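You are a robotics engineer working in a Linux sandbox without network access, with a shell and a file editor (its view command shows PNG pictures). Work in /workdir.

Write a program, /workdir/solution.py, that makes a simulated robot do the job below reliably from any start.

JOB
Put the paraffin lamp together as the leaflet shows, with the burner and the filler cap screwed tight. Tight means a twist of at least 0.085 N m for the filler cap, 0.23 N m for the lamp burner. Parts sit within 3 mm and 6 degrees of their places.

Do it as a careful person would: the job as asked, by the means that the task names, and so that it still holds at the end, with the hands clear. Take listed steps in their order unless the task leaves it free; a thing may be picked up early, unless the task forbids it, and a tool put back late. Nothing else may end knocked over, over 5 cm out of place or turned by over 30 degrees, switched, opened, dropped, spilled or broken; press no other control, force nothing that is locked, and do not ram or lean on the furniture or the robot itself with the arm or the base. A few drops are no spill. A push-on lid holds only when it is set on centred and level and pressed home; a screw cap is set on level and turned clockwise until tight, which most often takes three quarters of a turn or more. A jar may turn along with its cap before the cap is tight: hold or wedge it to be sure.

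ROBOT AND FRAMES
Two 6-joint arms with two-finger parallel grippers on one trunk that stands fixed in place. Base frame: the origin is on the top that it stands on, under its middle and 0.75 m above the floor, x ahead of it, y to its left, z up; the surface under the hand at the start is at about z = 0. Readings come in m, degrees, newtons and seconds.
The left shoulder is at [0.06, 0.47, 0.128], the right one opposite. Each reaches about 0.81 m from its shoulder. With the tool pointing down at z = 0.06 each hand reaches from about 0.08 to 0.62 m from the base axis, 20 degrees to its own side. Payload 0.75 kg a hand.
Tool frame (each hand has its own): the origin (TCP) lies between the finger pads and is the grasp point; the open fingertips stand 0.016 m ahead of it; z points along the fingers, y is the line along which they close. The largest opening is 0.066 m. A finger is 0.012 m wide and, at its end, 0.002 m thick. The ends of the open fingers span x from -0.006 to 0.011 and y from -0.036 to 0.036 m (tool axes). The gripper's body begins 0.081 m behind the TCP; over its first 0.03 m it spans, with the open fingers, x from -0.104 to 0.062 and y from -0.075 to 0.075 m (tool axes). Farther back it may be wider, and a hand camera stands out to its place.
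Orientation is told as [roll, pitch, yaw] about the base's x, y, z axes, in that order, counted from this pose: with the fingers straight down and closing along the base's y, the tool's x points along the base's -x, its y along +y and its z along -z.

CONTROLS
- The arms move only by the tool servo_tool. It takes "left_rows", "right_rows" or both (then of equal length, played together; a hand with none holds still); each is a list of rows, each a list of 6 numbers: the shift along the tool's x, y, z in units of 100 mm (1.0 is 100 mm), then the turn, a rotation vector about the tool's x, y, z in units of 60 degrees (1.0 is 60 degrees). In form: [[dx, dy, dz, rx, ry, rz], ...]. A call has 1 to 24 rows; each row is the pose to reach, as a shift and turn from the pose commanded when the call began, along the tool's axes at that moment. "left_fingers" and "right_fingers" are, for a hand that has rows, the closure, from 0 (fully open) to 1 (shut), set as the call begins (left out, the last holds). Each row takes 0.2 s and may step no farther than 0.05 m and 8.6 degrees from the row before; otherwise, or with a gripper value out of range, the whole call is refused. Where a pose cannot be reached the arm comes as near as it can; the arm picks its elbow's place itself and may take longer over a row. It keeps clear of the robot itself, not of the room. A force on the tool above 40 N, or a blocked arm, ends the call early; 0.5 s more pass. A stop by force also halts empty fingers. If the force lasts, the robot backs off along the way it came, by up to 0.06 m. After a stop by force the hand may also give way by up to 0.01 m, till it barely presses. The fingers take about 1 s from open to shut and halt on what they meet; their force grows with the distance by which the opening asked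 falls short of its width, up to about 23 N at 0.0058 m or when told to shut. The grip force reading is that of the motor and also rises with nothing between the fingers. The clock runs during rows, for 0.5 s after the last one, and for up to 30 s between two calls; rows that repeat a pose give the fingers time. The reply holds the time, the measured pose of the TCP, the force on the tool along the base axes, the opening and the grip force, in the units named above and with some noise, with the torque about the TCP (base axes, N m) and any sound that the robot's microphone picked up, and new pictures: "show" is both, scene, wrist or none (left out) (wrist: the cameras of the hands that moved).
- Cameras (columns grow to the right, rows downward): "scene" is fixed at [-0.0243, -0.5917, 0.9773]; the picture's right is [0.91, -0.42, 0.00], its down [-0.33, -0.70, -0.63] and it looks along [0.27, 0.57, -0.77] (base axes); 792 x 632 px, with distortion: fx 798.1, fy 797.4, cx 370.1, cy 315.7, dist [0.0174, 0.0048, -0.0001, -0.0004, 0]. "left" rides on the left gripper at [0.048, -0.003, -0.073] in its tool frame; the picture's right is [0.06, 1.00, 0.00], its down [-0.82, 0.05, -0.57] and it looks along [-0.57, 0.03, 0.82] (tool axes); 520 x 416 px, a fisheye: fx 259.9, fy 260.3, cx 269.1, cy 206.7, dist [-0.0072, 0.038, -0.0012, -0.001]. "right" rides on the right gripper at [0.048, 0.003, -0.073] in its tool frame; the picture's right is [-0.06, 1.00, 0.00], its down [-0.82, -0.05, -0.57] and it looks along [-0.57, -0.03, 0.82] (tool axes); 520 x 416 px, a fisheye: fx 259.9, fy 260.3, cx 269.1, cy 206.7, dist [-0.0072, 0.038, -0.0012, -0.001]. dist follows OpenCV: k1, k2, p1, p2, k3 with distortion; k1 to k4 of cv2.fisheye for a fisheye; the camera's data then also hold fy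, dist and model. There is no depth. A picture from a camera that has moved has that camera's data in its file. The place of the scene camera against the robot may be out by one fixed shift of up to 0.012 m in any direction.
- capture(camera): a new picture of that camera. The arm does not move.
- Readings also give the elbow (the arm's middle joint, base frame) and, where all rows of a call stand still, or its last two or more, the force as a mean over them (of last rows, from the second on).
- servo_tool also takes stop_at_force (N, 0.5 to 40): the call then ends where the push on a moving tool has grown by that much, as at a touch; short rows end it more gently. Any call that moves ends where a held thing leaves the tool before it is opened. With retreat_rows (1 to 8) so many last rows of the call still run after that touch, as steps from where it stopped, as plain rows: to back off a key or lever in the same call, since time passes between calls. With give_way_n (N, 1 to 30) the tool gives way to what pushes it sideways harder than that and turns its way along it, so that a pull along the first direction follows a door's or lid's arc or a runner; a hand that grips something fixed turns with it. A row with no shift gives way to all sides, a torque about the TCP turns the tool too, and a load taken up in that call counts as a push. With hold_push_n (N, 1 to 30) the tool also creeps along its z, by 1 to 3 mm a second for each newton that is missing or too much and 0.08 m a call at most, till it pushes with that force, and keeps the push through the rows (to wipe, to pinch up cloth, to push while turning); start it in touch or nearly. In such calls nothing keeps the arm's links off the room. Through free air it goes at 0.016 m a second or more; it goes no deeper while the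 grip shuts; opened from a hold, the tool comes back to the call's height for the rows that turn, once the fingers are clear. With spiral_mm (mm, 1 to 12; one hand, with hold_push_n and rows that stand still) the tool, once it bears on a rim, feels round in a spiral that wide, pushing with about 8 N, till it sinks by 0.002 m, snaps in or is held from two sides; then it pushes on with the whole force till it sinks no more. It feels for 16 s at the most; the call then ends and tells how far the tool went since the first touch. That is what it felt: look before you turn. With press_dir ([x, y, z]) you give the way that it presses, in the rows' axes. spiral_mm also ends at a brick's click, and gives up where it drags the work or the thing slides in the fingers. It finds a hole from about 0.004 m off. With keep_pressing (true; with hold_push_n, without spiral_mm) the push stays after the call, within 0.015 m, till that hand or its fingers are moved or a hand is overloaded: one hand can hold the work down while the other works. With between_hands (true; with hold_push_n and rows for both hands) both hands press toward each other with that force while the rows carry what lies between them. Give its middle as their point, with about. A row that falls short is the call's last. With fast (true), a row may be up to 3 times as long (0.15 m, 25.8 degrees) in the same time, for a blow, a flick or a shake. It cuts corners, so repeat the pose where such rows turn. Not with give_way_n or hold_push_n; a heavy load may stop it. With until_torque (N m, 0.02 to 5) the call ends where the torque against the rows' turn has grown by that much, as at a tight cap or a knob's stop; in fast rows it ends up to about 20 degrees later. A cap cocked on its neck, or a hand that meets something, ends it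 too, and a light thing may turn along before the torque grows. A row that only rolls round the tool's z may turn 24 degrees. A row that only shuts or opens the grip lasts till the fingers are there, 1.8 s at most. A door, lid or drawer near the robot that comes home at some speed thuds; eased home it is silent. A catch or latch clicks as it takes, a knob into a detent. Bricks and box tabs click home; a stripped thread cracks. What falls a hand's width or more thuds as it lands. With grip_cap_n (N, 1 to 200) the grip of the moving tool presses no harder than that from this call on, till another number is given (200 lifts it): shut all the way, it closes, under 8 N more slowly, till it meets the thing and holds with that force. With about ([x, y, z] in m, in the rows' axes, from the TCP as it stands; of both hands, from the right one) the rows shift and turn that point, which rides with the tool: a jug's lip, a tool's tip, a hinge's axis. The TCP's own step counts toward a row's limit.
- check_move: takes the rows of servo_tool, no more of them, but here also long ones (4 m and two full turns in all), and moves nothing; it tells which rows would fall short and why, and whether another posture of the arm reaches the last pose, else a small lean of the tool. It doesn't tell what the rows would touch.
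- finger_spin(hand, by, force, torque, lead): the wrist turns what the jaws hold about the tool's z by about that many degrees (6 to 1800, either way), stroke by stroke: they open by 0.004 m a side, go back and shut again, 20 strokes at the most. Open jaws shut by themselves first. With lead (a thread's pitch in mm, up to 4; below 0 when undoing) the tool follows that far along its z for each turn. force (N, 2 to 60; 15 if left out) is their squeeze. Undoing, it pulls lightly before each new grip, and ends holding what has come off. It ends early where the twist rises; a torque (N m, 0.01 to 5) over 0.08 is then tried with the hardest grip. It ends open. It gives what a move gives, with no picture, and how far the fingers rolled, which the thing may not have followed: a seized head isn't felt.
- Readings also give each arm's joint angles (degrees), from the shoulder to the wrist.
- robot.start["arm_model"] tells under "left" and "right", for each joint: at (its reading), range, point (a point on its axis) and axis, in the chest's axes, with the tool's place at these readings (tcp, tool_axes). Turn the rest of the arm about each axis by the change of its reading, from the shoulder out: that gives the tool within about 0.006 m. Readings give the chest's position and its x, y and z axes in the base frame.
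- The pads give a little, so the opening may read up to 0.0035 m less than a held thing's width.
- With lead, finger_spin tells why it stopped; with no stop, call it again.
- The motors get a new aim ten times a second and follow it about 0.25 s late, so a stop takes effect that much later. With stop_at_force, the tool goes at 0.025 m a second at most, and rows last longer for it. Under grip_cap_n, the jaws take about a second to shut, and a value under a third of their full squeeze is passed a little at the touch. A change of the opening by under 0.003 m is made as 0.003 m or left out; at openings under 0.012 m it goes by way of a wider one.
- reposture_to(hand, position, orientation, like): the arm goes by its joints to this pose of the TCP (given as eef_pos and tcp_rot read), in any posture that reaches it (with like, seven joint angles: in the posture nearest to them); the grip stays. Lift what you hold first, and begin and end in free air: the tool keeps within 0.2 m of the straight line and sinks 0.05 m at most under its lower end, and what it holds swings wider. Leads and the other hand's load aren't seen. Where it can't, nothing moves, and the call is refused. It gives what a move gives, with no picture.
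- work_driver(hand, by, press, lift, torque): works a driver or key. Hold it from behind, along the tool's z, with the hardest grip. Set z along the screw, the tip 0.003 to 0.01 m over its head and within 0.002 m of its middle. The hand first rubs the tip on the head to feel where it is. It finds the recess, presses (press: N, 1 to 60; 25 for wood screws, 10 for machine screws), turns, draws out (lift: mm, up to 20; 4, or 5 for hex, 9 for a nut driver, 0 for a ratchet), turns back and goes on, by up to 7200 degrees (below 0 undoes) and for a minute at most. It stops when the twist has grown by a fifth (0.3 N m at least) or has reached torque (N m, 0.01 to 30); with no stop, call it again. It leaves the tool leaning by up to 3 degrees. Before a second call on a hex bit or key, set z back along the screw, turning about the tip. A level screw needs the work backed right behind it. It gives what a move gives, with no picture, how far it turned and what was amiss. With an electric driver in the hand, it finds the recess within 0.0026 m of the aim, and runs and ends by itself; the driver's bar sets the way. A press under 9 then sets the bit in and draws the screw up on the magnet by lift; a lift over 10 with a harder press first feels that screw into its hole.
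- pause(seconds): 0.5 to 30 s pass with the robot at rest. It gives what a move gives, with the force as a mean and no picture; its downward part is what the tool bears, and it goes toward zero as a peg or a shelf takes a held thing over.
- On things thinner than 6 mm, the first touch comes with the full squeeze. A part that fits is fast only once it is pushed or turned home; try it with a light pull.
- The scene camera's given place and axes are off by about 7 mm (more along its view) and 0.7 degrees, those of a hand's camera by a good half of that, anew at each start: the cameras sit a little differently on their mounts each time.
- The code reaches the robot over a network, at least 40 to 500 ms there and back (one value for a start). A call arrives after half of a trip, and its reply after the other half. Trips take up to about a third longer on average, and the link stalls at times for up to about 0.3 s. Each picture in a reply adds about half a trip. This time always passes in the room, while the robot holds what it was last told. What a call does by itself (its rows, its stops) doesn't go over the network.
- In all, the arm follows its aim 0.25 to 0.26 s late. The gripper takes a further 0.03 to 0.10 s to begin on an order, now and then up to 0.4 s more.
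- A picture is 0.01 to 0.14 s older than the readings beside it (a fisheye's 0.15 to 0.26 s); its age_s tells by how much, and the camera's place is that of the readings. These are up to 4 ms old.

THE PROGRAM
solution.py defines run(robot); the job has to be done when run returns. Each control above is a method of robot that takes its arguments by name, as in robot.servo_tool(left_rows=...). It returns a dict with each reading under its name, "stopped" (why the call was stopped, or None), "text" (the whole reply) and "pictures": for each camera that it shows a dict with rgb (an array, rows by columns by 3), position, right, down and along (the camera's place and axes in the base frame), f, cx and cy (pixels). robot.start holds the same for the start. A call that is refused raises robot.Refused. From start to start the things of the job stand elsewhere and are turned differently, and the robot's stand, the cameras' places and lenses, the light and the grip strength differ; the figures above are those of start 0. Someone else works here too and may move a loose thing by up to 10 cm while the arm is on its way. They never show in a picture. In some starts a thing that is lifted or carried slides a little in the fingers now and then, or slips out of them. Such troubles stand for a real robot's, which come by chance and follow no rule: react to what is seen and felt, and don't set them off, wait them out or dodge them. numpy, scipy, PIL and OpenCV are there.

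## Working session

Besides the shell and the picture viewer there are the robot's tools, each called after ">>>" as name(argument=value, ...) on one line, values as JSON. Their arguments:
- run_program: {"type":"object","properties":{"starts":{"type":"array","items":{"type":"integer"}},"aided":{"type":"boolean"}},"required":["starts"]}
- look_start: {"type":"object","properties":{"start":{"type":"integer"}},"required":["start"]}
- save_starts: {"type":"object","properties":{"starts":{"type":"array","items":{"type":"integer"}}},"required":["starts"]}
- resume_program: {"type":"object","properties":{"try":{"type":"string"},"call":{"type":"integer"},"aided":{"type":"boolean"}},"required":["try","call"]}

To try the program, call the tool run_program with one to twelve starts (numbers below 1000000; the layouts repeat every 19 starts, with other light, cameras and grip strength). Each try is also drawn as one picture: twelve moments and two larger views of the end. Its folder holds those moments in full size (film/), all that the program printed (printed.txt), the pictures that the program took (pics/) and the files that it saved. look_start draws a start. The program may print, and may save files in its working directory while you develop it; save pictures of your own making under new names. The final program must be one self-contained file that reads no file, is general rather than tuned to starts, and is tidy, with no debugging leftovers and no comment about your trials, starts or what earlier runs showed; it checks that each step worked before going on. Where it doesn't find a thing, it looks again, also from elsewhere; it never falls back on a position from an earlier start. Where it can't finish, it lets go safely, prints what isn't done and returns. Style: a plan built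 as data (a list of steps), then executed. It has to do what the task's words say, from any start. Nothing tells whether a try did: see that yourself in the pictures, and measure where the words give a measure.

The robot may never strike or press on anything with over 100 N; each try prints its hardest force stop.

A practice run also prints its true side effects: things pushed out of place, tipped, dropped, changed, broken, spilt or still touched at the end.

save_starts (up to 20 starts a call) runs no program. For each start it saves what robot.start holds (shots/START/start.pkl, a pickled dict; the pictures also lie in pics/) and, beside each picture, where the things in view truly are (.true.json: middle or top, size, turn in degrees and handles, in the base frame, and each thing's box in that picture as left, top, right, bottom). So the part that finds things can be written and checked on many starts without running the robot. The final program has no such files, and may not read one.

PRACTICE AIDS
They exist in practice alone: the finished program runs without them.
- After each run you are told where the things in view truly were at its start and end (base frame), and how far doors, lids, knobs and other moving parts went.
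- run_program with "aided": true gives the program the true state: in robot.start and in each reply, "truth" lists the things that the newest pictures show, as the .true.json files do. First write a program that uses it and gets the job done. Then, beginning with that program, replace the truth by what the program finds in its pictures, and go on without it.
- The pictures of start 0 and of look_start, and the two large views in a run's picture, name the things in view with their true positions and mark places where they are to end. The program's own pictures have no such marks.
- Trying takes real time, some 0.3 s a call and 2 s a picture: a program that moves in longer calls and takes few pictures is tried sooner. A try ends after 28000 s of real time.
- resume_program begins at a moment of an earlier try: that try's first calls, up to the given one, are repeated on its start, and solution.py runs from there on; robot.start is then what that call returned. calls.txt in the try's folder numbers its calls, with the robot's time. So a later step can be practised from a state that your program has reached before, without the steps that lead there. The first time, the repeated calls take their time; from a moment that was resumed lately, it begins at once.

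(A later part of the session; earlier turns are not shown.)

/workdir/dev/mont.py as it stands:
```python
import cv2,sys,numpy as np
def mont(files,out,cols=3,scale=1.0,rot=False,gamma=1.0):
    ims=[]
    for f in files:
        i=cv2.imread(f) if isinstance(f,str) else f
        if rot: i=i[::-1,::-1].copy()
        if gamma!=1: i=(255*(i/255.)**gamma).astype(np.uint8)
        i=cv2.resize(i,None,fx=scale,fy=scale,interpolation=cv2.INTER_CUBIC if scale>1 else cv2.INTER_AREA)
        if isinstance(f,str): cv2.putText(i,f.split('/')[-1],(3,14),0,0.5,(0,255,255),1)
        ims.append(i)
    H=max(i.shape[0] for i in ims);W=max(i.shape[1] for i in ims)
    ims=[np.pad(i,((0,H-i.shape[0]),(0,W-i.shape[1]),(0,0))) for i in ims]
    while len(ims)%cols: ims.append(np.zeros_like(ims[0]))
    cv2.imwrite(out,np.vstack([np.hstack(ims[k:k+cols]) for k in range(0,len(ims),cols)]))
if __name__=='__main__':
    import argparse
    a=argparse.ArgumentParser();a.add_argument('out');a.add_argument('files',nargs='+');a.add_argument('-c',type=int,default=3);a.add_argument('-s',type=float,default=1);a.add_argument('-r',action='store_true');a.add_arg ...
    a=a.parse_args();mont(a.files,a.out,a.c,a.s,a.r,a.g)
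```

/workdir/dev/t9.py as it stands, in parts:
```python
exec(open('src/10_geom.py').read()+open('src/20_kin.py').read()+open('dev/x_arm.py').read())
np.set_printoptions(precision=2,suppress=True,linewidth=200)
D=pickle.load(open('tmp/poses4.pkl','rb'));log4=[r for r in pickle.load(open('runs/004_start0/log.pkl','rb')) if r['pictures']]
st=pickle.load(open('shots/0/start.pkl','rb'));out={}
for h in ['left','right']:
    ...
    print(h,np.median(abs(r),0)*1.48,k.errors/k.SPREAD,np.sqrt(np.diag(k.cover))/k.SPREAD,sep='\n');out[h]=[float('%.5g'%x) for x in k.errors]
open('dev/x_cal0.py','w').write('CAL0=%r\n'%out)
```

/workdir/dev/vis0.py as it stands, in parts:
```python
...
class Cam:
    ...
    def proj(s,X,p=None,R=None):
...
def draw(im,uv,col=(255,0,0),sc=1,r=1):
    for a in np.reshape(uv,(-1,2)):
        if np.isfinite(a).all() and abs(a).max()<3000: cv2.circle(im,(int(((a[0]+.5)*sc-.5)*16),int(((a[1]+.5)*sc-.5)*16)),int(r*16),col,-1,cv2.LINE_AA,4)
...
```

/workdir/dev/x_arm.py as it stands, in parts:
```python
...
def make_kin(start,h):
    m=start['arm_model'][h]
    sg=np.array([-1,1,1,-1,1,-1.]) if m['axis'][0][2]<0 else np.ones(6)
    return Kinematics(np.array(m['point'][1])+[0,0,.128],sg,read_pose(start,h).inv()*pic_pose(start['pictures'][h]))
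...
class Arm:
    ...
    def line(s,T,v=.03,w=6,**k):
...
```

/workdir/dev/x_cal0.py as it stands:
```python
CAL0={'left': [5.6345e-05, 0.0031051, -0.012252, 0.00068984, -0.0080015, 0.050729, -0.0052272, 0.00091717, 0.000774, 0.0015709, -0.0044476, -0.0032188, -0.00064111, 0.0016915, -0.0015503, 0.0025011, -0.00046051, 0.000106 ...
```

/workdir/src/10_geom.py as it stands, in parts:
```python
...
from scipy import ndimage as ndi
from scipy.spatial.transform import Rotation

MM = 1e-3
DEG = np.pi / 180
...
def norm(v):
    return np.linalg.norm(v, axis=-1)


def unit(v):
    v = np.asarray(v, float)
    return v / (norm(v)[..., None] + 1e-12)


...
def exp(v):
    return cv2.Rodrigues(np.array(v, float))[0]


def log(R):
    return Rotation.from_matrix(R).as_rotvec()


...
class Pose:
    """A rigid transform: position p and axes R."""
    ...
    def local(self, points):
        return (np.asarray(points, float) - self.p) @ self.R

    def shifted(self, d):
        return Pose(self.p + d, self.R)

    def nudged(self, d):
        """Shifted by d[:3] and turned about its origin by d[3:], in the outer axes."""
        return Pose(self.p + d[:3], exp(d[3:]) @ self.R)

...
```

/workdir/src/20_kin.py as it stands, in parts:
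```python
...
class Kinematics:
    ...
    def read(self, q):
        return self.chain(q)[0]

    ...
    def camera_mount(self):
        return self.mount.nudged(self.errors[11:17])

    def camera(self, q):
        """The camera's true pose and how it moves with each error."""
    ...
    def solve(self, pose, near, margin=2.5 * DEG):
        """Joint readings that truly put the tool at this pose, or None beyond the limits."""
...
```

>>> run_program(starts=[0], aided=true)

```text
start 0: the program ran to its end; ended at 378 s after 235 calls; force stops 0; side effects: none; picture: runs/005_start0/film.png
truly, at the start (base frame, m): round wick middle [0.223, 0.332, 0.039], turned 4.0 degrees; flame spreader middle [0.381, -0.257, 0.03], turned 115.0 degrees; shade ring middle [0.426, -0.089, 0.026], turned 64.0 degrees; lamp chimney middle [0.145, 0.314, 0.067], turned -162.0 degrees; opal lamp shade middle [0.38, 0.36, 0.052], turned -90.0 degrees; filler cap middle [0.224, 0.424, 0.019], turned 106.0 degrees; lamp burner middle [0.252, -0.054, 0.037], turned -79.0 degrees; khaki shorts middle [0.341, -0.424, 0.034], its own corners (two of the hem, then the upper outer ends) [[0.351, -0.378, 0.001], [0.222, -0.387, 0.001], [0.223, -0.491, 0.006], [0.371, -0.517, 0.002]], the middle of its top edge [0.265, -0.444, 0.001], 18% lying open; lamp font middle [0.29, 0.09, 0.095], turned -90.0 degrees; lamp board middle [0.32, 0.09, 0.012], turned -90.0 degrees; paraffin lamp leaflet middle [0.621, 0.318, 0.133], turned -87.0 degrees
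truly, at the end (base frame, m): round wick middle [0.217, 0.337, 0.039], turned 5.0 degrees; flame spreader middle [0.38, -0.257, 0.03], turned 115.0 degrees; shade ring middle [0.426, -0.089, 0.026], turned 64.0 degrees; lamp chimney middle [0.143, 0.317, 0.067], turned -169.0 degrees; opal lamp shade middle [0.379, 0.36, 0.052], turned -91.0 degrees; filler cap middle [0.223, 0.423, 0.019], turned 113.0 degrees; lamp burner middle [0.247, -0.061, 0.037], turned -80.0 degrees; lamp font middle [0.29, 0.09, 0.095], turned -90.0 degrees; lamp board middle [0.32, 0.09, 0.012], turned -90.0 degrees; khaki shorts middle [0.341, -0.424, 0.034], its own corners (two of the hem, then the upper outer ends) [[0.351, -0.378, 0.001], [0.222, -0.387, 0.001], [0.223, -0.491, 0.006], [0.371, -0.517, 0.002]], the middle of its top edge [0.265, -0.444, 0.001], 18% lying open; paraffin lamp leaflet middle [0.621, 0.318, 0.133], turned -87.0 degrees
clock: 0.8
left_eef_pos: [0.3003, 0.2927, 0.3234]
left_tcp_rot: [0.5, 0.4, 0.1]
left_ft_force: [-0.4, -0.2, 3.5]
left_moment: [-0.02, -0.02, 0.01]
left_opening: 0.0661
left_gripper_force: 0.1
left_joint angles: [36.5, -8.5, 0.0, 81.1, -0.1, 108.0, 36.5]
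left_elbow: [0.0723, 0.461, 0.434]
right_eef_pos: [0.3003, -0.4694, 0.3263]
right_tcp_rot: [0.0, 0.4, 0.2]
right_ft_force: [0.8, 0.7, 1.0]
right_moment: [-0.06, -0.01, -0.03]
right_opening: 0.0661
right_gripper_force: 0.0
right_joint angles: [0.0, -19.3, 0.0, 90.8, 0.0, 108.9, -0.2]
right_elbow: [0.0169, -0.47, 0.4311]
chest position: [-0.0001, -0.0001, 0.1279]
chest axes: [[1.0, 0.0, 0.0], [0.0, 1.0, 0.0], [0.0, 0.0, 1.0]] 0.8
clock: 1.7
left_eef_pos: [0.3003, 0.2927, 0.3232]
left_tcp_rot: [0.5, 0.4, 0.1]
left_ft_force: [-0.7, -0.5, 2.2]
left_moment: [0.01, -0.01, -0.01]
left_opening: 0.0661
left_gripper_force: 0.1
left_joint angles: [36.5, -8.5, 0.0, 81.2, -0.1, 108.0, 36.5]
left_elbow: [0.0723, 0.461, 0.434]
right_eef_pos: [0.3003, -0.4695, 0.3262]
right_tcp_rot: [0.0, 0.4, 0.2]
right_ft_force: [0.2, -0.6, 2.1]
right_moment: [-0.04, -0.01, 0.02]
right_opening: 0.0661
right_gripper_force: 0.0
right_joint angles: [0.0, -19.3, 0.0, 90.8, 0.0, 108.9, -0.2]
right_elbow: [0.0169, -0.47, 0.4311]
chest position: [-0.0001, -0.0001, 0.1279]
chest axes: [[1.0, 0.0, 0.0], [0.0, 1.0, 0.0], [0.0, 0.0, 1.0]] 1.7
infeasible left [0.43 0.13 0.24]
0 0.0661 0.1
0.2 0.0531 0.0
0.4 0.04 0.0
0.6 0.0261 0.0
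0.8 0.013 0.1
1 0.0 17.6
settle [1.1 0.8 0.6 0.9]
settle [0.9 0.9 0.8 0.6]
filler cap open 0.0244 F 10.7
  open 0.0244
  open 0.0244
  open 0.0244
settle [1.3 0.5 0.5]
settle [0.7 1.  1.2 0.9]
round wick open 0.0287 F 6.2
  open 0.0287
  open 0.0287
  open 0.0287
settle [1.2 0.6 0.9 0.4]
settle [1.  0.7 0.2 0.2]
lamp chimney open 0.0389 F 10.6
  open 0.0377
  open 0.0377
  open 0.0377
settle [1.3 1.5 1.4 1.8]
settle [1.1 0.5 0.5]
opal lamp shade open 0.058 F 23.1
  open 0.058
  open 0.058
settle [2.3 1.8 0.6 1.8]
settle [1.1 1.  0.9 0.9]
flame spreader open 0.0229 F 10.0
infeasible right [ 0.43 -0.05  0.24]
  open 0.0229
  open 0.0229
settle [1.5 0.6 2.2 2.1]
settle [2.8 1.9 0.7 1.6]
lamp burner open 0.0568 F 17.9
infeasible right [ 0.43 -0.05  0.24]
  open 0.0568
  open 0.0568
infeasible right [ 0.41819104 -0.10295268  0.09727962]
```

```bash
cd /workdir; tail -n +38 runs/005*/printed.txt
```

```text
chest axes: [[1.0, 0.0, 0.0], [0.0, 1.0, 0.0], [0.0, 0.0, 1.0]] 1.7
infeasible left [0.43 0.13 0.24]
0 0.0661 0.1
0.2 0.0531 0.0
0.4 0.04 0.0
0.6 0.0261 0.0
0.8 0.013 0.1
1 0.0 17.6
settle [1.1 0.8 0.6 0.9]
settle [0.9 0.9 0.8 0.6]
filler cap open 0.0244 F 10.7
  open 0.0244
  open 0.0244
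  open 0.0244
settle [1.3 0.5 0.5]
settle [0.7 1.  1.2 0.9]
round wick open 0.0287 F 6.2
  open 0.0287
  open 0.0287
  open 0.0287
settle [1.2 0.6 0.9 0.4]
settle [1.  0.7 0.2 0.2]
lamp chimney open 0.0389 F 10.6
  open 0.0377
  open 0.0377
  open 0.0377
settle [1.3 1.5 1.4 1.8]
settle [1.1 0.5 0.5]
opal lamp shade open 0.058 F 23.1
  open 0.058
  open 0.058
settle [2.3 1.8 0.6 1.8]
settle [1.1 1.  0.9 0.9]
flame spreader open 0.0229 F 10.0
infeasible right [ 0.43 -0.05  0.24]
  open 0.0229
  open 0.0229
settle [1.5 0.6 2.2 2.1]
settle [2.8 1.9 0.7 1.6]
lamp burner open 0.0568 F 17.9
infeasible right [ 0.43 -0.05  0.24]
  open 0.0568
  open 0.0568
infeasible right [ 0.41819104 -0.10295268  0.09727962]
```

```bash
cd /workdir; cat > dev/tags.py <<'E'
import pickle,sys,cv2,numpy as np,glob,re
from mont import mont
run=glob.glob(f'/workdir/runs/{sys.argv[1]}*')[0];pat=sys.argv[2]
a=sys.argv[3:];cols=int(a[0]) if a else 4;sc=float(a[1]) if len(a)>1 else .8;crop=eval(a[2]) if len(a)>2 else None
l=[r for r in pickle.load(open(run+'/log.pkl','rb')) if 'tag' in r];P=[]
for i,r in enumerate(l):
    if re.search(pat,r['tag']):
        im=list(r['pictures'].values())[0]['rgb'][::-1,::-1,::-1]
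        if crop: im=im[crop[1]:crop[3],crop[0]:crop[2]]
        im=cv2.resize(np.uint8(255*(im/255)**.75),None,fx=sc,fy=sc,interpolation=cv2.INTER_CUBIC);cv2.putText(im,f"{i} {r['tag']}",(3,14),0,.5,(0,255,255));P.append(im)
mont(P,'/workdir/tmp/a.png',cols)
E
python3 dev/tags.py 005 'shown|empty|shut' 5 1.15 '(100,60,400,340)'
```

```text
(no output)
```

View /workdir/tmp/a.png

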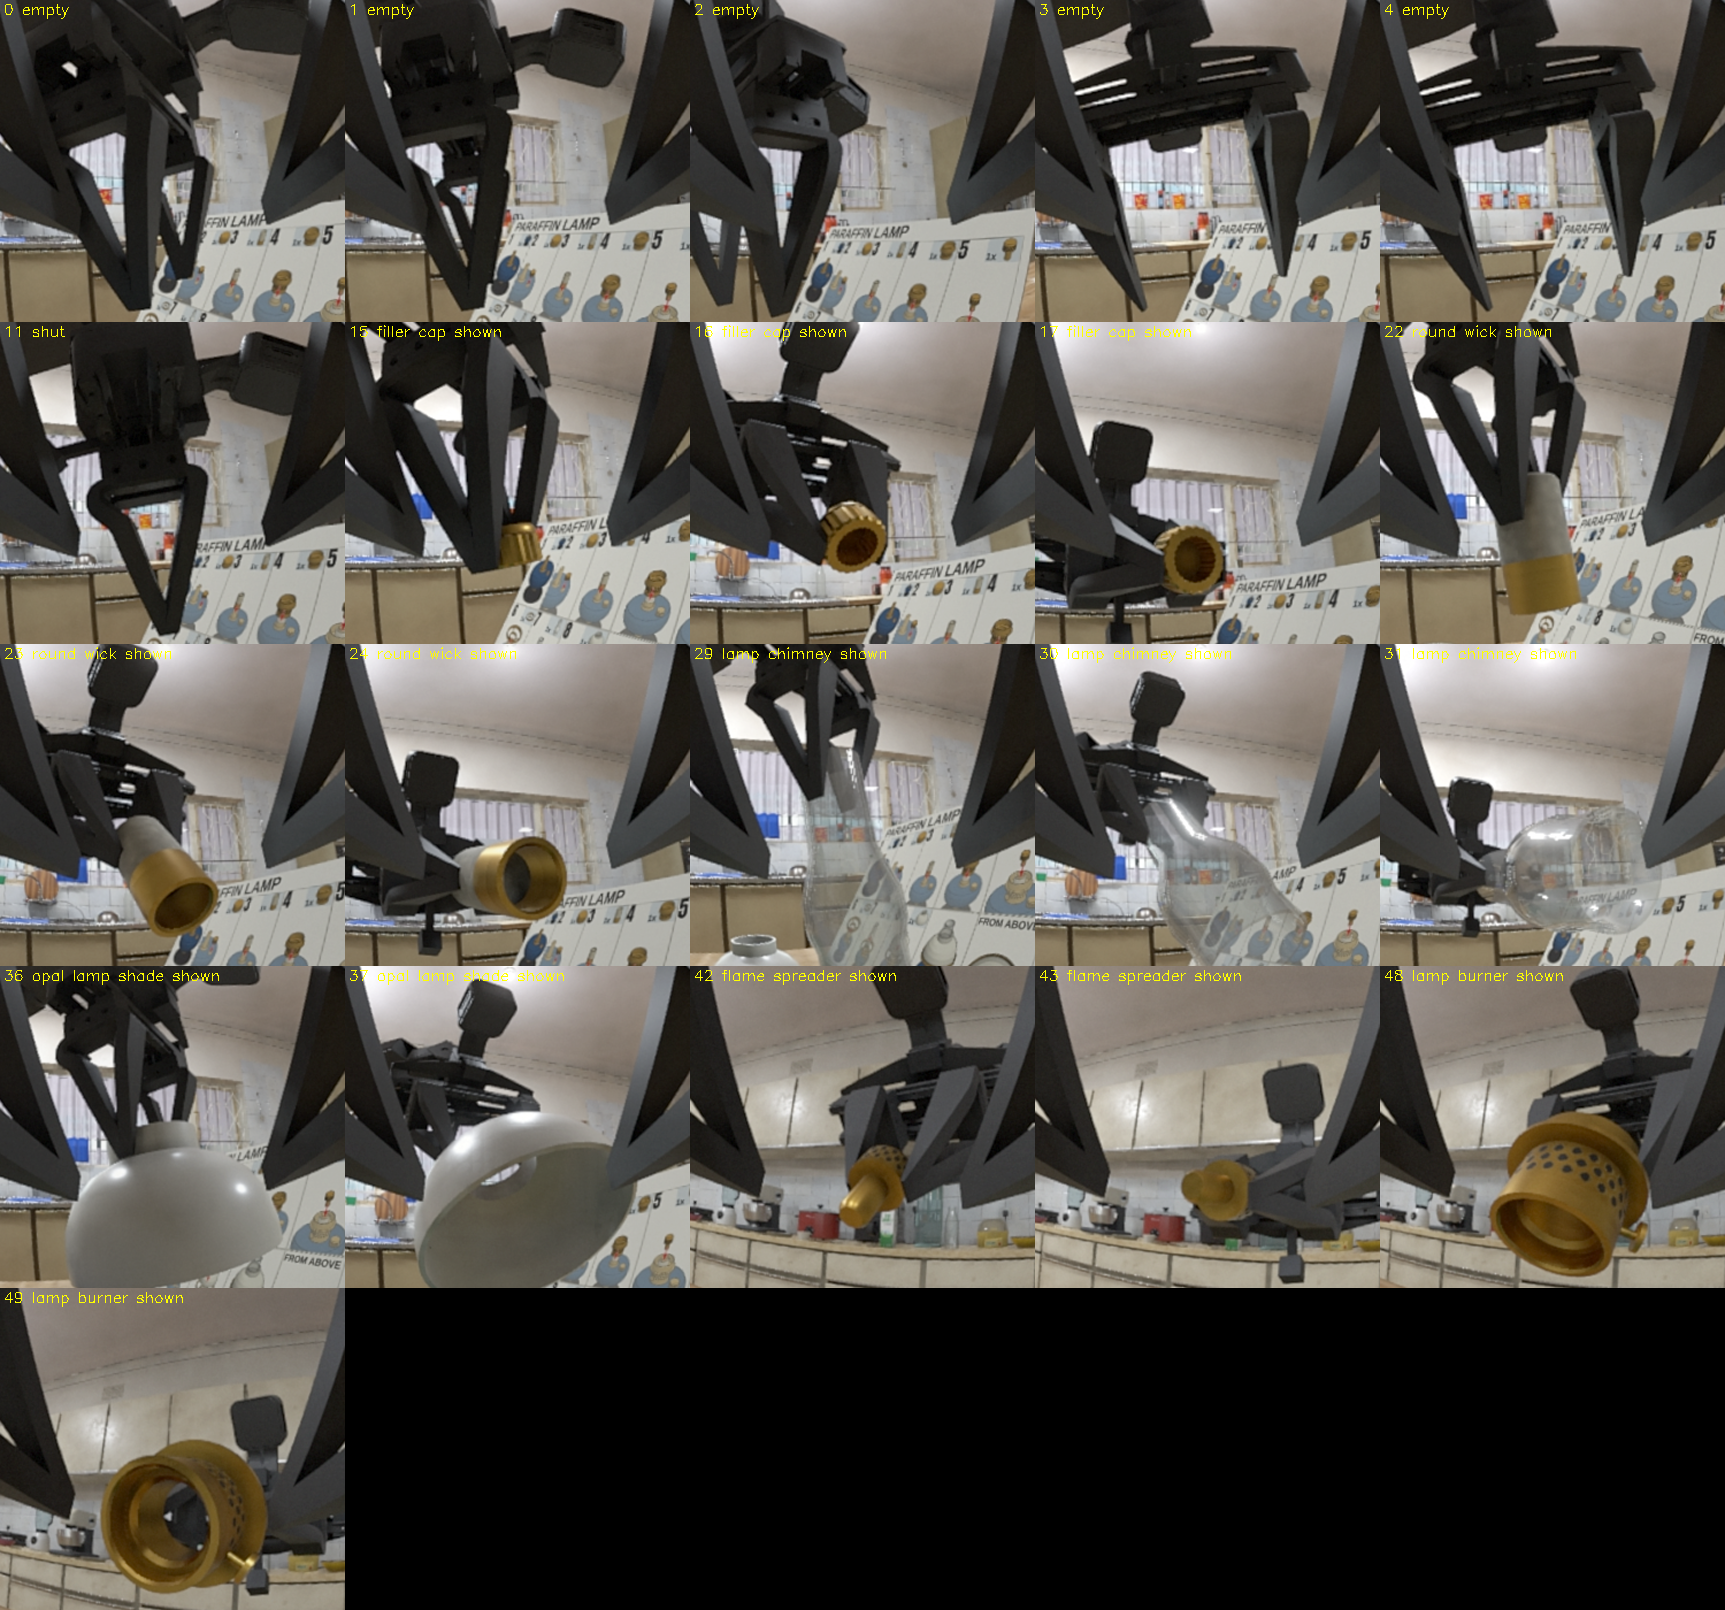

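```bash
cd /workdir; python3 dev/tags.py 005 'above|gripped|ring' 6 0.95 '(90,110,400,416)'
```

```text
(no output)
```

View /workdir/tmp/a.png

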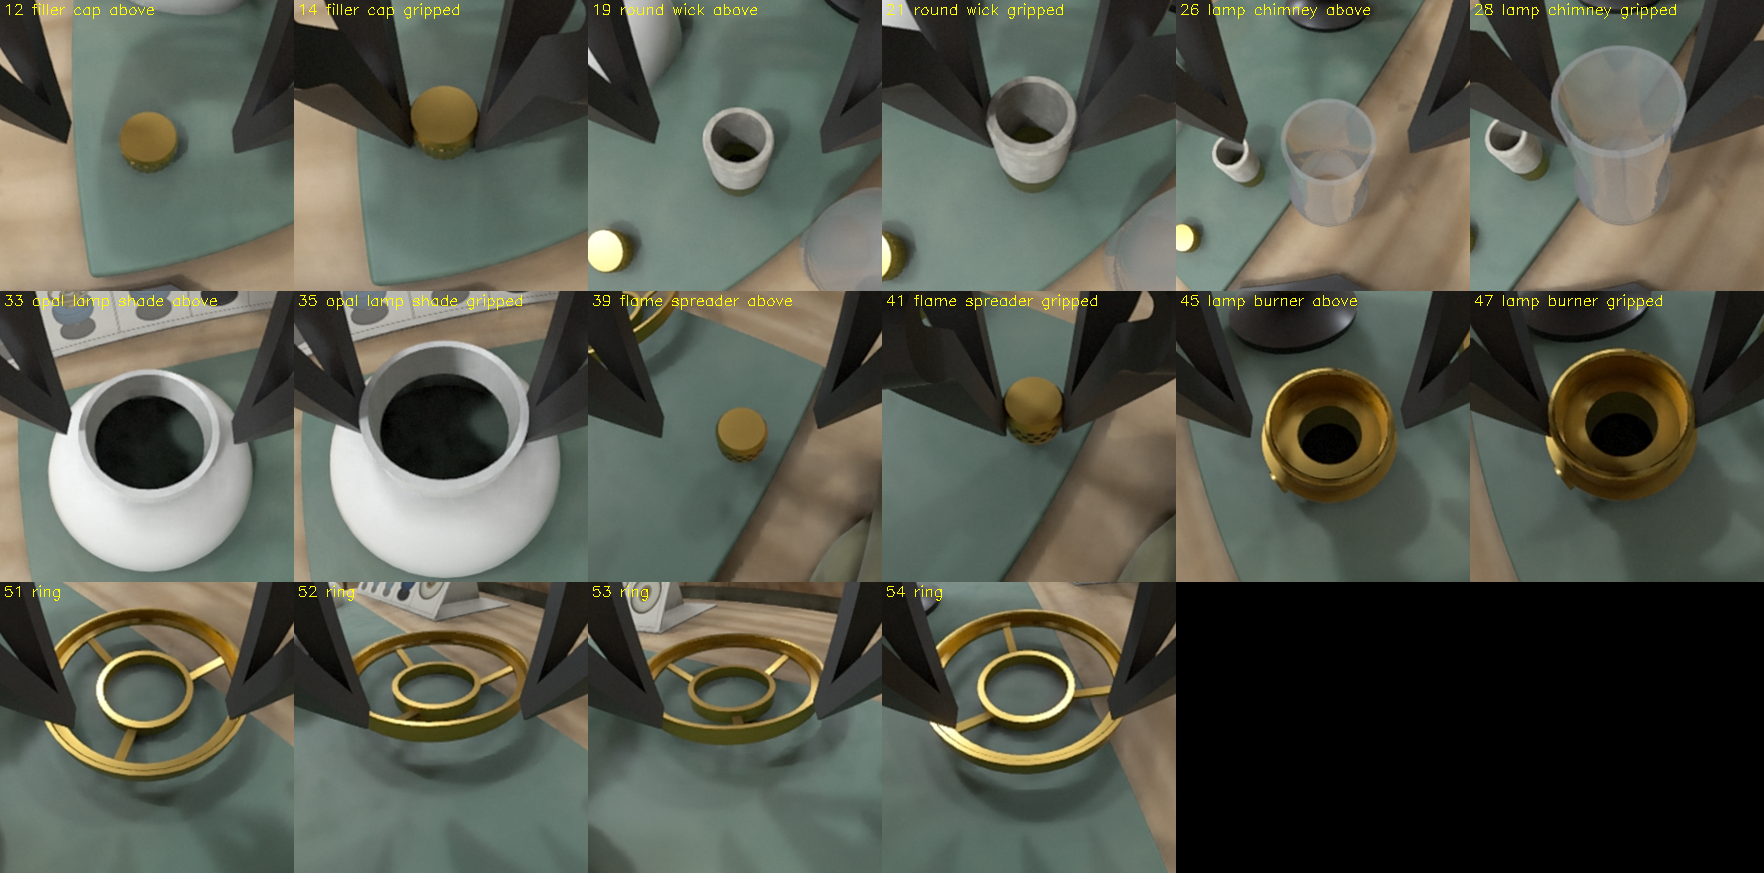

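```bash
cd /workdir; cat > dev/t10.py <<'E'
exec(open('src/10_geom.py').read()+open('src/20_kin.py').read()+open('dev/x_arm.py').read()+open('dev/x_cal0.py').read())
from vis0 import Cam
from mont import mont
l=[r for r in pickle.load(open('runs/005_start0/log.pkl','rb')) if 'tag' in r]
P=[]
for i in (5,8):
    im=l[i]['pictures']['left']['rgb'][120:,:,::-1];im=cv2.resize(np.uint8(np.clip(255*(im/140)**.6,0,255)),None,fx=1.8,fy=1.8,interpolation=cv2.INTER_CUBIC)
    for u in range(0,520,40): cv2.line(im,(int((u+.5)*1.8),0),(int((u+.5)*1.8),600),(0,255,0),1);cv2.putText(im,str(u),(int(u*1.8)+2,12),0,.4,(0,0,255))
    for v in range(120,416,40): cv2.line(im,(0,int((v-119.5)*1.8)),(1000,int((v-119.5)*1.8)),(0,255,0),1);cv2.putText(im,str(v),(0,int((v-120)*1.8)+22),0,.4,(0,0,255))
    P.append(im)
# inner-plane back projection
st=pickle.load(open('shots/0/start.pkl','rb'));k=make_kin(st,'left');k.errors=np.array(CAL0['left']);M=k.camera_mount();print(M.p)
Q=[]
for i,o in ((5,.0661),(7,.04)):
    c=Cam(l[i]['pictures']['left']);c.p=M.p;c.R=M.R
    for s in (-1,1):
        x,z=np.meshgrid(np.arange(-40,40,1/5.85),np.arange(-70,25,1/5.85));uv=c.proj(np.stack([x,0*x+s*o*500,z],-1)/1e3).astype(np.float32)
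        im=cv2.remap(np.uint8(np.clip(255*(c.rgb[...,::-1]/140)**.6,0,255)),uv,None,cv2.INTER_CUBIC)
        for a in range(-40,40,10): cv2.line(im,(int((a+40)*5.85),0),(int((a+40)*5.85),600),(0,255,0) if a else (0,0,255),1)
        for a in range(-70,25,10): cv2.line(im,(0,int((a+70)*5.85)),(600,int((a+70)*5.85)),(0,255,0) if a else (0,0,255),1)
        Q.append(im[:,:468])
cv2.imwrite('tmp/a.png',np.vstack([np.hstack(P),np.hstack(Q)]))
E
python3 dev/t10.py
```

```text
[ 0.04349389 -0.00292949 -0.07160193]
```

View /workdir/tmp/a.png

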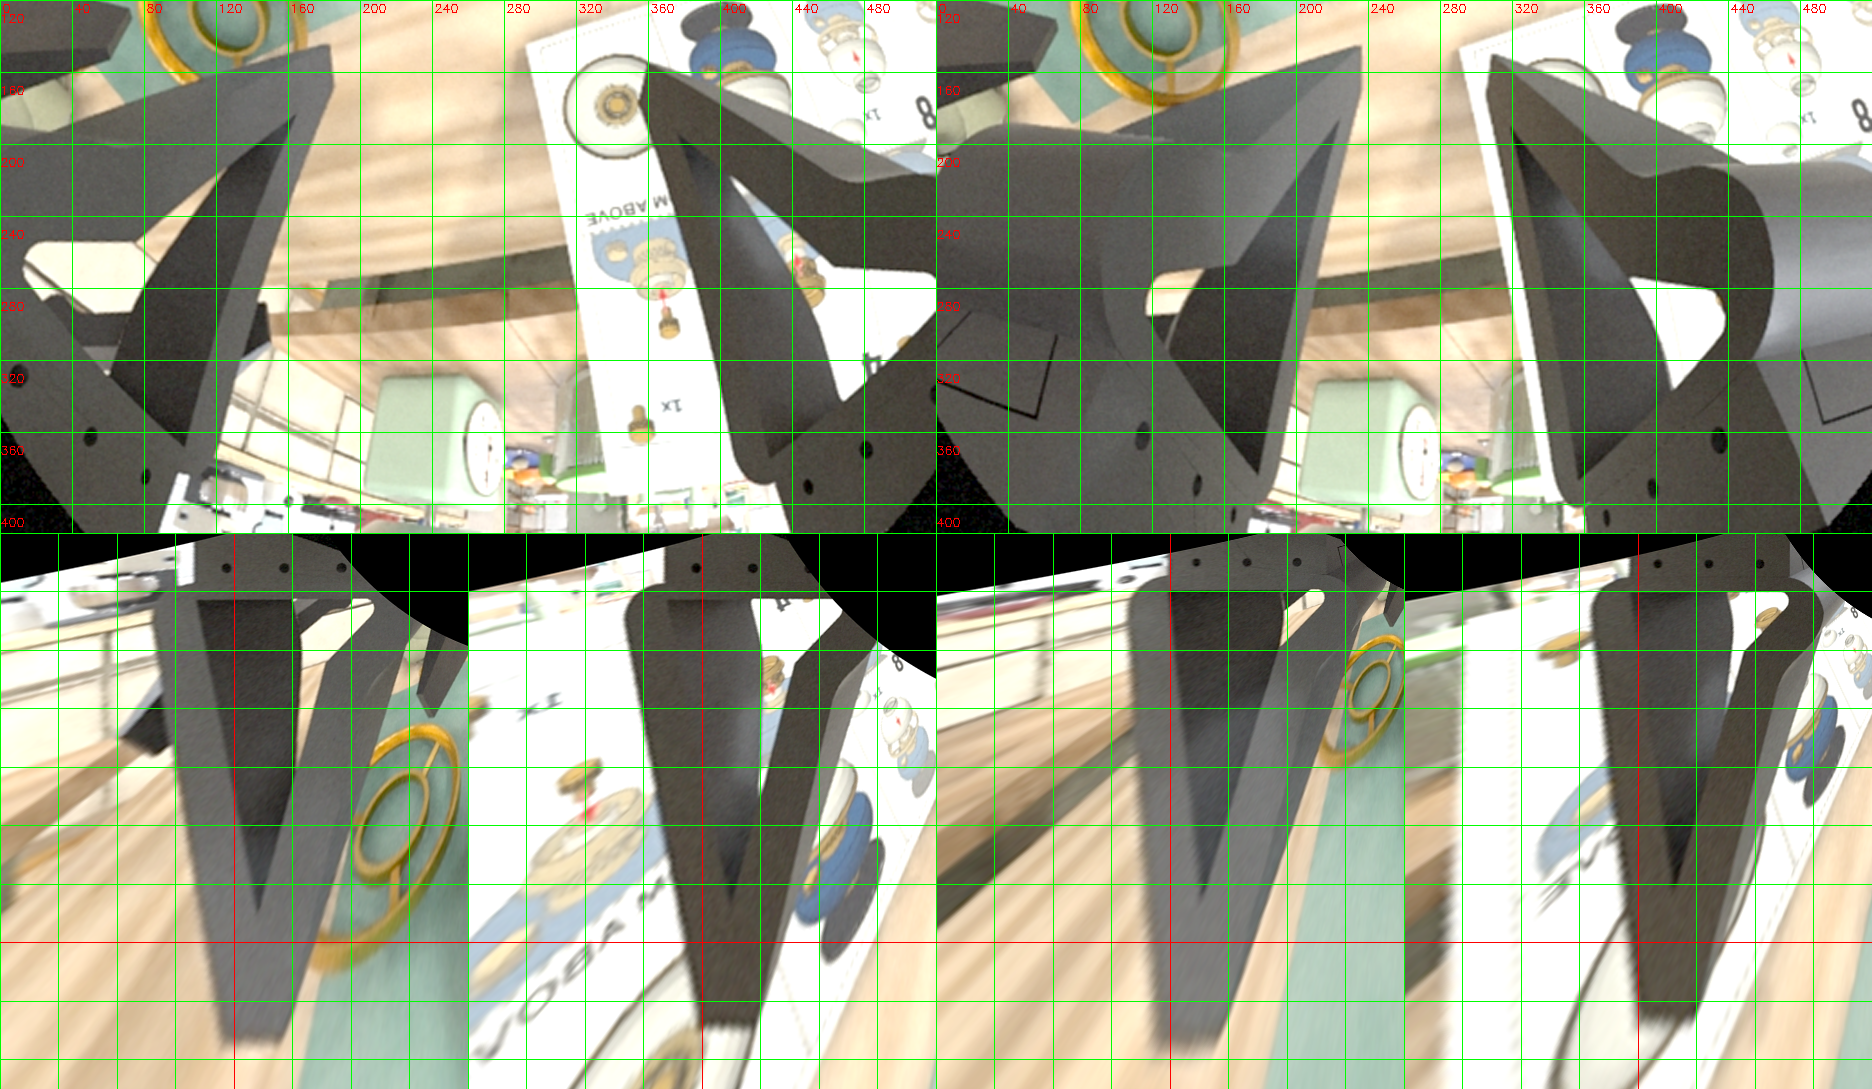

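```bash
cd /workdir
cat > src/30_shapes.py <<'E'


# ---------------------------------------------------------------- solids

class Lathe:
    """A solid of revolution about z; its outline (r, z in mm) runs with the material on its left."""

    def __init__(self, outline, marks=(), clear=False):
        self.P = np.array(outline, float) * MM
        self.D = np.diff(self.P, axis=0)
        self.N = unit(self.D[:, ::-1] * [1, -1])
        self.sharp = np.r_[False, (self.N[1:] * self.N[:-1]).sum(1) < np.cos(40 * DEG), False]
        self.sharp[list(marks)] = True
        self.clear = clear
        self.radius, self.height = self.P.max(0)

    def hit(self, o, d):
        """How far each ray from o goes before it meets the surface."""
        far = np.full(len(d), np.inf)
        middle = np.array([0, 0, self.height / 2]) - o
        near = middle @ middle - (d @ middle) ** 2 < self.radius ** 2 + self.height ** 2 / 4
        d = d[near]
        (r0, z0), (dr, dz) = self.P[:-1].T, self.D.T
        dz = np.where(np.abs(dz) < 1e-5, 1e-5, dz)
        e, f = r0 + dr / dz * (o[2] - z0), dr / dz * d[:, 2:]
        a = d[:, :1] ** 2 + d[:, 1:2] ** 2 - f * f + 1e-18
        b = o[0] * d[:, :1] + o[1] * d[:, 1:2] - e * f
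        disc = b * b - a * (o[0] ** 2 + o[1] ** 2 - e * e)
        root = np.sqrt(np.maximum(disc, 0))
        t = np.stack([-b - root, -b + root]) / a
        u = (o[2] + t * d[:, 2:] - z0) / dz
        far[near] = np.where((disc >= 0) & (u >= 0) & (u <= 1) & (t > 0), t, np.inf).min((0, 2))
        return far

    def edges(self, o, step):
        """Points and tangents of the creases and limbs that are seen from o."""
        rho = max(np.hypot(o[0], o[1]), 1e-9)
        where, turn, limb = [], [], []
        for i in np.flatnonzero(self.P[1:-1, 0] > 0) + 1:
            r, z = self.P[i]
            n = int(np.clip(2 * np.pi * r / step, 12, 200))
            a = (np.arange(n) + 0.5) * 2 * np.pi / n
            front = self.N[i - 1:i + 1, :1] * (rho * np.cos(a) - r) + self.N[i - 1:i + 1, 1:] * (o[2] - z) > 0
            a = a[(front[0] != front[1]) | (self.sharp[i] & (front[0] | self.clear))]
            where.append(np.full(len(a), float(i)))
            turn.append(a)
            limb.append(np.zeros(len(a), bool))
        for j in np.flatnonzero(self.N[:, 0] > 0.02):
            r, z = self.P[j]
            c = (r - self.N[j, 1] * (o[2] - z) / self.N[j, 0]) / rho
            if abs(c) < 1:
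                n = int(max(1, norm(self.D[j]) * rho / np.hypot(rho, o[2] - z) / step))
                where.append(np.tile(j + (np.arange(n) + 0.5) / n, 2))
                turn.append(np.repeat([np.arccos(c), -np.arccos(c)], n))
                limb.append(np.ones(2 * n, bool))
        where, limb = np.concatenate(where), np.concatenate(limb)
        turn = np.concatenate(turn) + np.arctan2(o[1], o[0])
        r, z = (np.interp(where, np.arange(len(self.P)), column) for column in self.P.T)
        c, s, along = np.cos(turn), np.sin(turn), unit(self.D[where.astype(int)])
        X = np.c_[r * c, r * s, z]
        T = np.where(limb[:, None], np.c_[along[:, 0] * c, along[:, 0] * s, along[:, 1]], np.c_[-s, c, 0 * c])
        seen = self.clear | (self.hit(o, unit(X - o)) > norm(X - o) - 1.2 * MM)
        self.where = where[seen]
        return X[seen], T[seen]

    def distance(self, X):
        """Signed distance of points from the surface."""
        Q = np.c_[np.hypot(X[:, 0], X[:, 1]), X[:, 2]][:, None] - self.P[:-1]
        u = np.clip((Q * self.D).sum(2) / (self.D ** 2).sum(1), 0, 1)
        gap = norm(Q - u[..., None] * self.D).min(1)
        dz = np.where(self.D[:, 1] == 0, 1e-12, self.D[:, 1])
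        v = Q[..., 1] / dz
        inside = ((v >= 0) & (v < 1) & (v * self.D[:, 0] > Q[..., 0])).sum(1) % 2 == 1
        return np.where(inside, -gap, gap)


class Convex:
    """The convex hull of some corners (mm)."""

    def __init__(self, corners):
        self.corners = np.array(corners, float) * MM
        self.planes = np.unique(ConvexHull(self.corners).equations.round(7), axis=0)

    @classmethod
    def box(cls, xs, ys, zs):
        return cls([(x, y, z) for x in xs for y in ys for z in zs])

    def hit(self, o, d, grow=0.0):
        inside = grow - (self.planes[:, :3] @ o + self.planes[:, 3])
        rate = d @ self.planes[:, :3].T
        t = inside / np.where(np.abs(rate) < 1e-12, 1e-12, rate)
        enter = np.where(rate < 0, t, -np.inf).max(1)
        leave = np.where(rate < 0, np.inf, t).min(1)
        return np.where((enter < leave) & (enter > 0), enter, np.inf)

    def distance(self, X):
        return (X @ self.planes[:, :3].T + self.planes[:, 3]).max(1)
E
sed -i 's/^from scipy.spatial.transform import Rotation/from scipy.spatial import ConvexHull\nfrom scipy.spatial.transform import Rotation/' src/10_geom.py
cat > src/40_view.py <<'E'


# ---------------------------------------------------------------- pictures

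class View:
    """A picture with its lens and the pose of its camera."""

    def __init__(self, picture):
        self.rgb = np.asarray(picture["rgb"])
        u, _, v = np.linalg.svd(np.array([picture["right"], picture["down"], picture["along"]]).T)
        self.pose = Pose(picture["position"], u @ v)
        self.f = np.array([picture["f"], picture.get("fy", picture["f"])])
        self.c = np.array([picture["cx"], picture["cy"]])
        self.k = np.r_[picture.get("dist", []), np.zeros(5)]
        self.fisheye = picture.get("model") == "fisheye"
        self.size = np.array(self.rgb.shape[1::-1])
        L = np.log(cv2.GaussianBlur(self.rgb.astype(np.float32), (0, 0), 0.7) + 14)
        self.tones = np.dstack([L.mean(2), L[..., 1] - L[..., 0], L[..., 2] - L[..., 1]])
        self.screens = []

    def project(self, X):
        Y, k = self.pose.local(X), self.k
        if self.fisheye:
            r = np.hypot(Y[..., 0], Y[..., 1]) + 1e-12
            t = np.minimum(np.arctan2(r, Y[..., 2]), 1.6)
            u = t * t
            gain = t * (1 + u * (k[0] + u * (k[1] + u * (k[2] + u * k[3])))) / r
            return Y[..., :2] * gain[..., None] * self.f + self.c
        x, y = (Y[..., i] / np.maximum(Y[..., 2], 1e-3) for i in (0, 1))
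        u = np.minimum(x * x + y * y, 2)
        gain = 1 + u * (k[0] + u * (k[1] + u * k[4]))
        return np.stack([x * gain + 2 * k[2] * x * y + k[3] * (u + 2 * x * x),
                         y * gain + k[2] * (u + 2 * y * y) + 2 * k[3] * x * y], -1) * self.f + self.c

    def rays(self, uv):
        d, k = (np.asarray(uv, float) - self.c) / self.f, self.k
        r = norm(d) + 1e-12
        t = np.linspace(0, 1.5, 400)
        if self.fisheye:
            t = np.interp(r, t * np.polyval([k[3], k[2], k[1], k[0], 1], t * t), t)
        else:
            t = np.arctan(np.interp(r, t * np.polyval([k[4], k[1], k[0], 1], t * t), t))
        return np.concatenate([d * (np.sin(t) / r)[..., None], np.cos(t)[..., None]], -1) @ self.pose.R.T

    def covers(self, uv, rim=3):
        inside = np.all((uv > rim) & (uv < self.size - 1 - rim), -1)
        return inside & (norm((uv - self.c) / self.f) < 1.1)

    def sees(self, X, bodies=(), grow=1.2 * MM):
        """Which points are in the picture and hidden by neither the robot nor these bodies."""
        seen = self.covers(self.project(X))
        o = self.pose.p
        for solid, pose in self.screens + [(b.solid, b.pose) for b in bodies if not b.solid.clear]:
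            if not seen.any():
                break
            to = X[seen] - o
            d = unit(to) @ pose.R
            far = solid.hit(pose.local(o), d, grow) if isinstance(solid, Convex) else solid.hit(pose.local(o), d)
            seen[seen] = far > norm(to) - 1.5 * MM
        return seen

    def sample(self, image, uv):
        """Bilinear values of an image at pixels (rows, columns, 2)."""
        return cv2.remap(image, uv.astype(np.float32), None, cv2.INTER_LINEAR, borderMode=cv2.BORDER_REPLICATE)


class Edges:
    """Model edge points in one view, with the picture's contrast along each one's normal."""

    def __init__(self, view, X, T, reach):
        self.view, self.X = view, X
        self.uv = view.project(X)
        along = unit(view.project(X + T * 1e-5) - self.uv)
        self.n = along[:, ::-1] * [1, -1]
        self.slope = ((view.project(X[:, None] + np.eye(3) * 1e-5) - self.uv[:, None]) * self.n[:, None]).sum(2) * 1e5
        steps = np.arange(-reach - 1, reach + 1.1, 0.5)
        tones = view.sample(view.tones, self.uv[:, None] + self.n[:, None] * steps[:, None])
        self.steps, self.change = steps[2:-2], (tones[:, 4:] - tones[:, :-4]) / 2
        self.strength = norm(self.change * [0.6, 1, 1])

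    def jacobian(self, pivot):
        """Pixels along the normal for a shift of the points and their turn about the pivot."""
        return np.c_[self.slope, np.cross(self.X - pivot, self.slope)]

    def nearest(self, sigma, floor=0.02):
        """Offset of the likeliest edge near each point, and its weight."""
        a, b, c = self.strength[:, :-2], self.strength[:, 1:-1], self.strength[:, 2:]
        steps = self.steps[1:-1]
        merit = np.where((b >= a) & (b > c) & (b > floor), np.sqrt(b) * np.exp(-(steps / sigma) ** 2 / 4.5), 0)
        i, j = np.arange(len(b)), merit.argmax(1)
        a, b, c = a[i, j], b[i, j], c[i, j]
        offset = steps[j] + 0.25 * (a - c) / np.minimum(a - 2 * b + c, -1e-9)
        return offset, (merit[i, j] > 0) * np.minimum(b / (4 * floor), 1) / (1 + (offset / sigma) ** 2) ** 2

    def merit(self, moves, blur, top=0.12):
        """Summed contrast under the points after each of many moves (pixels along the normals)."""
        field = np.minimum(self.strength, top) / top
        field = ndi.gaussian_filter1d(ndi.maximum_filter1d(field, 1 + 2 * int(blur), axis=1), 2 * blur, axis=1)
        at = np.clip(np.rint((moves - self.steps[0]) * 2).astype(int), 0, len(self.steps) - 1)
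        return field[np.arange(len(field)), at].sum(1)
E
cat > dev/lib.py <<'E'
import glob,json
for f in ['src/10_geom.py','src/20_kin.py','src/30_shapes.py','src/40_view.py','dev/x_arm.py','dev/x_cal0.py']: exec(compile(open('/workdir/'+f).read(),f,'exec'))
from mont import mont
from vis0 import draw
np.set_printoptions(precision=2,suppress=True,linewidth=200)
def start(s): return pickle.load(open(f'/workdir/shots/{s}/start.pkl','rb'))
E
cat > dev/t11.py <<'E'
from lib import *
# finger edge lines: params mm
fp=np.array([-1.5,8,15.5, -12.5,0., 2., 22.,15., 0.])  # xfar_tip,xnear_tip,ztip, xfar@-50, t far@-50, t tip, xnear@-35, t@-35, t0
def fedges(fp,o):
    X=[];T=[]
    for s in (-1,1):
        f=lambda x,t,z:np.array([x,s*(o*500+t),z])*MM
        for a,b,n in ((f(fp[0],0,fp[2]),f(fp[3],0,-50),40),(f(fp[0],0,fp[2]),f(fp[1],0,fp[2]),8),(f(fp[1],fp[5],fp[2]),f(fp[6],fp[7],-25),24)):
            X.append(np.linspace(a,b,n+2)[1:-1]);T.append(np.tile(unit(b-a),(n,1)))
    return np.vstack(X),np.vstack(T)
l=[r for r in pickle.load(open('runs/005_start0/log.pkl','rb')) if 'tag' in r]
groups=[]
for s in range(19):
    st=start(s)
    for h in ('left','right'):
        k=make_kin(st,h);g=dict(m0=k.mount,m=k.mount,v=[(View(st['pictures'][h]),st[h+'_opening'])],s=s,h=h);groups.append(g)
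        if s==0:
            g['v']+=[(View(r['pictures'][h]),r['shot'][h][1]) for r in l if h in r['pictures'] and r['tag'].startswith(('own0','empty','ring')) ]
def meas(g,v,o,reach):
    v.pose=g['m'];X,T=fedges(fp,o);E=Edges(v,X,T,reach);E.strength=np.abs(E.change[...,0]);return E
G=np.stack(np.meshgrid(*[np.arange(-8,8.1,.7)*MM]*3),-1).reshape(-1,3)
for g in groups:
    E=meas(g,*g['v'][0],34);sc=E.merit(G@-E.slope.T,1.5,.25);g['m']=g['m'].shifted(G[sc.argmax()])
for it,sig in enumerate([3,3,2,2,2,1.5,1.5,1,1,1,1,.7,.7]):
    n=len(fp);N=6*len(groups)+n;H=np.zeros((N,N));b=np.zeros(N);res=[]
    for i,g in enumerate(groups):
        for v,o in g['v']:
            E=meas(g,v,o,8);e,w=E.nearest(sig,.04);J=np.zeros((len(e),6+n));J[:,:6]=-E.jacobian(g['m'].p)
            for j in range(n): J[:,6+j]=((fedges(fp+np.eye(n)[j],o)[0]-E.X)*E.slope).sum(1)
            idx=np.r_[6*i:6*i+6,N-n:N];H[np.ix_(idx,idx)]+=J.T@(J*w[:,None])*2;b[idx]+=J.T@(w*e)*2;res+=list(e[w>.3])
        pr=np.diag(np.r_[[(3*MM)**-2]*3,[(.3*DEG)**-2]*3]);H[6*i:6*i+6,6*i:6*i+6]+=pr;b[6*i:6*i+6]+=pr@g['m'].to(g['m0'])
    H[-n:,-n:]+=np.eye(n)/1
    d=np.linalg.solve(H,b);fp=fp+d[-n:]
    for i,g in enumerate(groups): g['m']=g['m'].nudged(d[6*i:6*i+6])
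print(len(res),np.std(res),fp)
A=np.array([np.r_[g['m'].p/MM,g['m0'].p/MM,g['m0'].to(g['m'])[3:]/DEG] for g in groups])
print(A[:6]);print(A[::2].mean(0),A[::2].std(0),A[1::2].mean(0),A[1::2].std(0),sep='\n')
for h in ('left','right'):
    k=make_kin(start(0),h);k.errors=np.array(CAL0[h]);print(k.camera_mount().p/MM)
P=[]
for g,j in ((groups[0],3),(groups[7],0),(groups[20],0)):
    v,o=g['v'][j];E=meas(g,v,o,3);im=cv2.resize(np.uint8(255*(v.rgb[...,::-1]/255)**.6),None,fx=2,fy=2,interpolation=cv2.INTER_CUBIC);draw(im,E.uv,(0,0,255),2);P.append(im[260:700,240:840])
mont(P,'tmp/a.png',3)
E
python3 dev/t11.py
```

```text
6408 0.22584746266050407 [ -2.05   7.36  15.58 -12.97   0.     2.59  17.47  13.8    0.  ]
[[ 43.12  -3.13 -71.62  46.71  -2.29 -73.29   0.06  -0.22   0.07]
 [ 48.22   2.31 -77.63  48.51   1.24 -72.97  -0.06   0.11  -0.08]
 [ 53.72  -5.82 -74.39  48.78  -2.52 -73.48   0.87   0.78   0.28]
 [ 43.74   2.32 -68.47  46.48   2.62 -73.09  -0.3   -0.56  -0.24]
 [ 48.88  -1.43 -73.54  47.78  -1.96 -73.17   0.38  -0.05  -0.01]
 [ 47.91   1.08 -69.21  47.18   1.89 -73.28  -0.14   0.59   0.42]]
[ 46.85  -2.1  -71.6   47.89  -2.47 -73.23   0.13  -0.1   -0.06]
[3.02 1.61 3.28 0.72 0.57 0.12 0.38 0.36 0.24]
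[ 48.43   2.15 -74.72  47.45   2.32 -73.12  -0.31   0.1   -0.16]
[3.02 2.14 3.3  0.81 0.75 0.24 0.5  0.43 0.35]
[ 43.49  -2.93 -71.6 ]
[ 49.1    2.99 -76.73]
```

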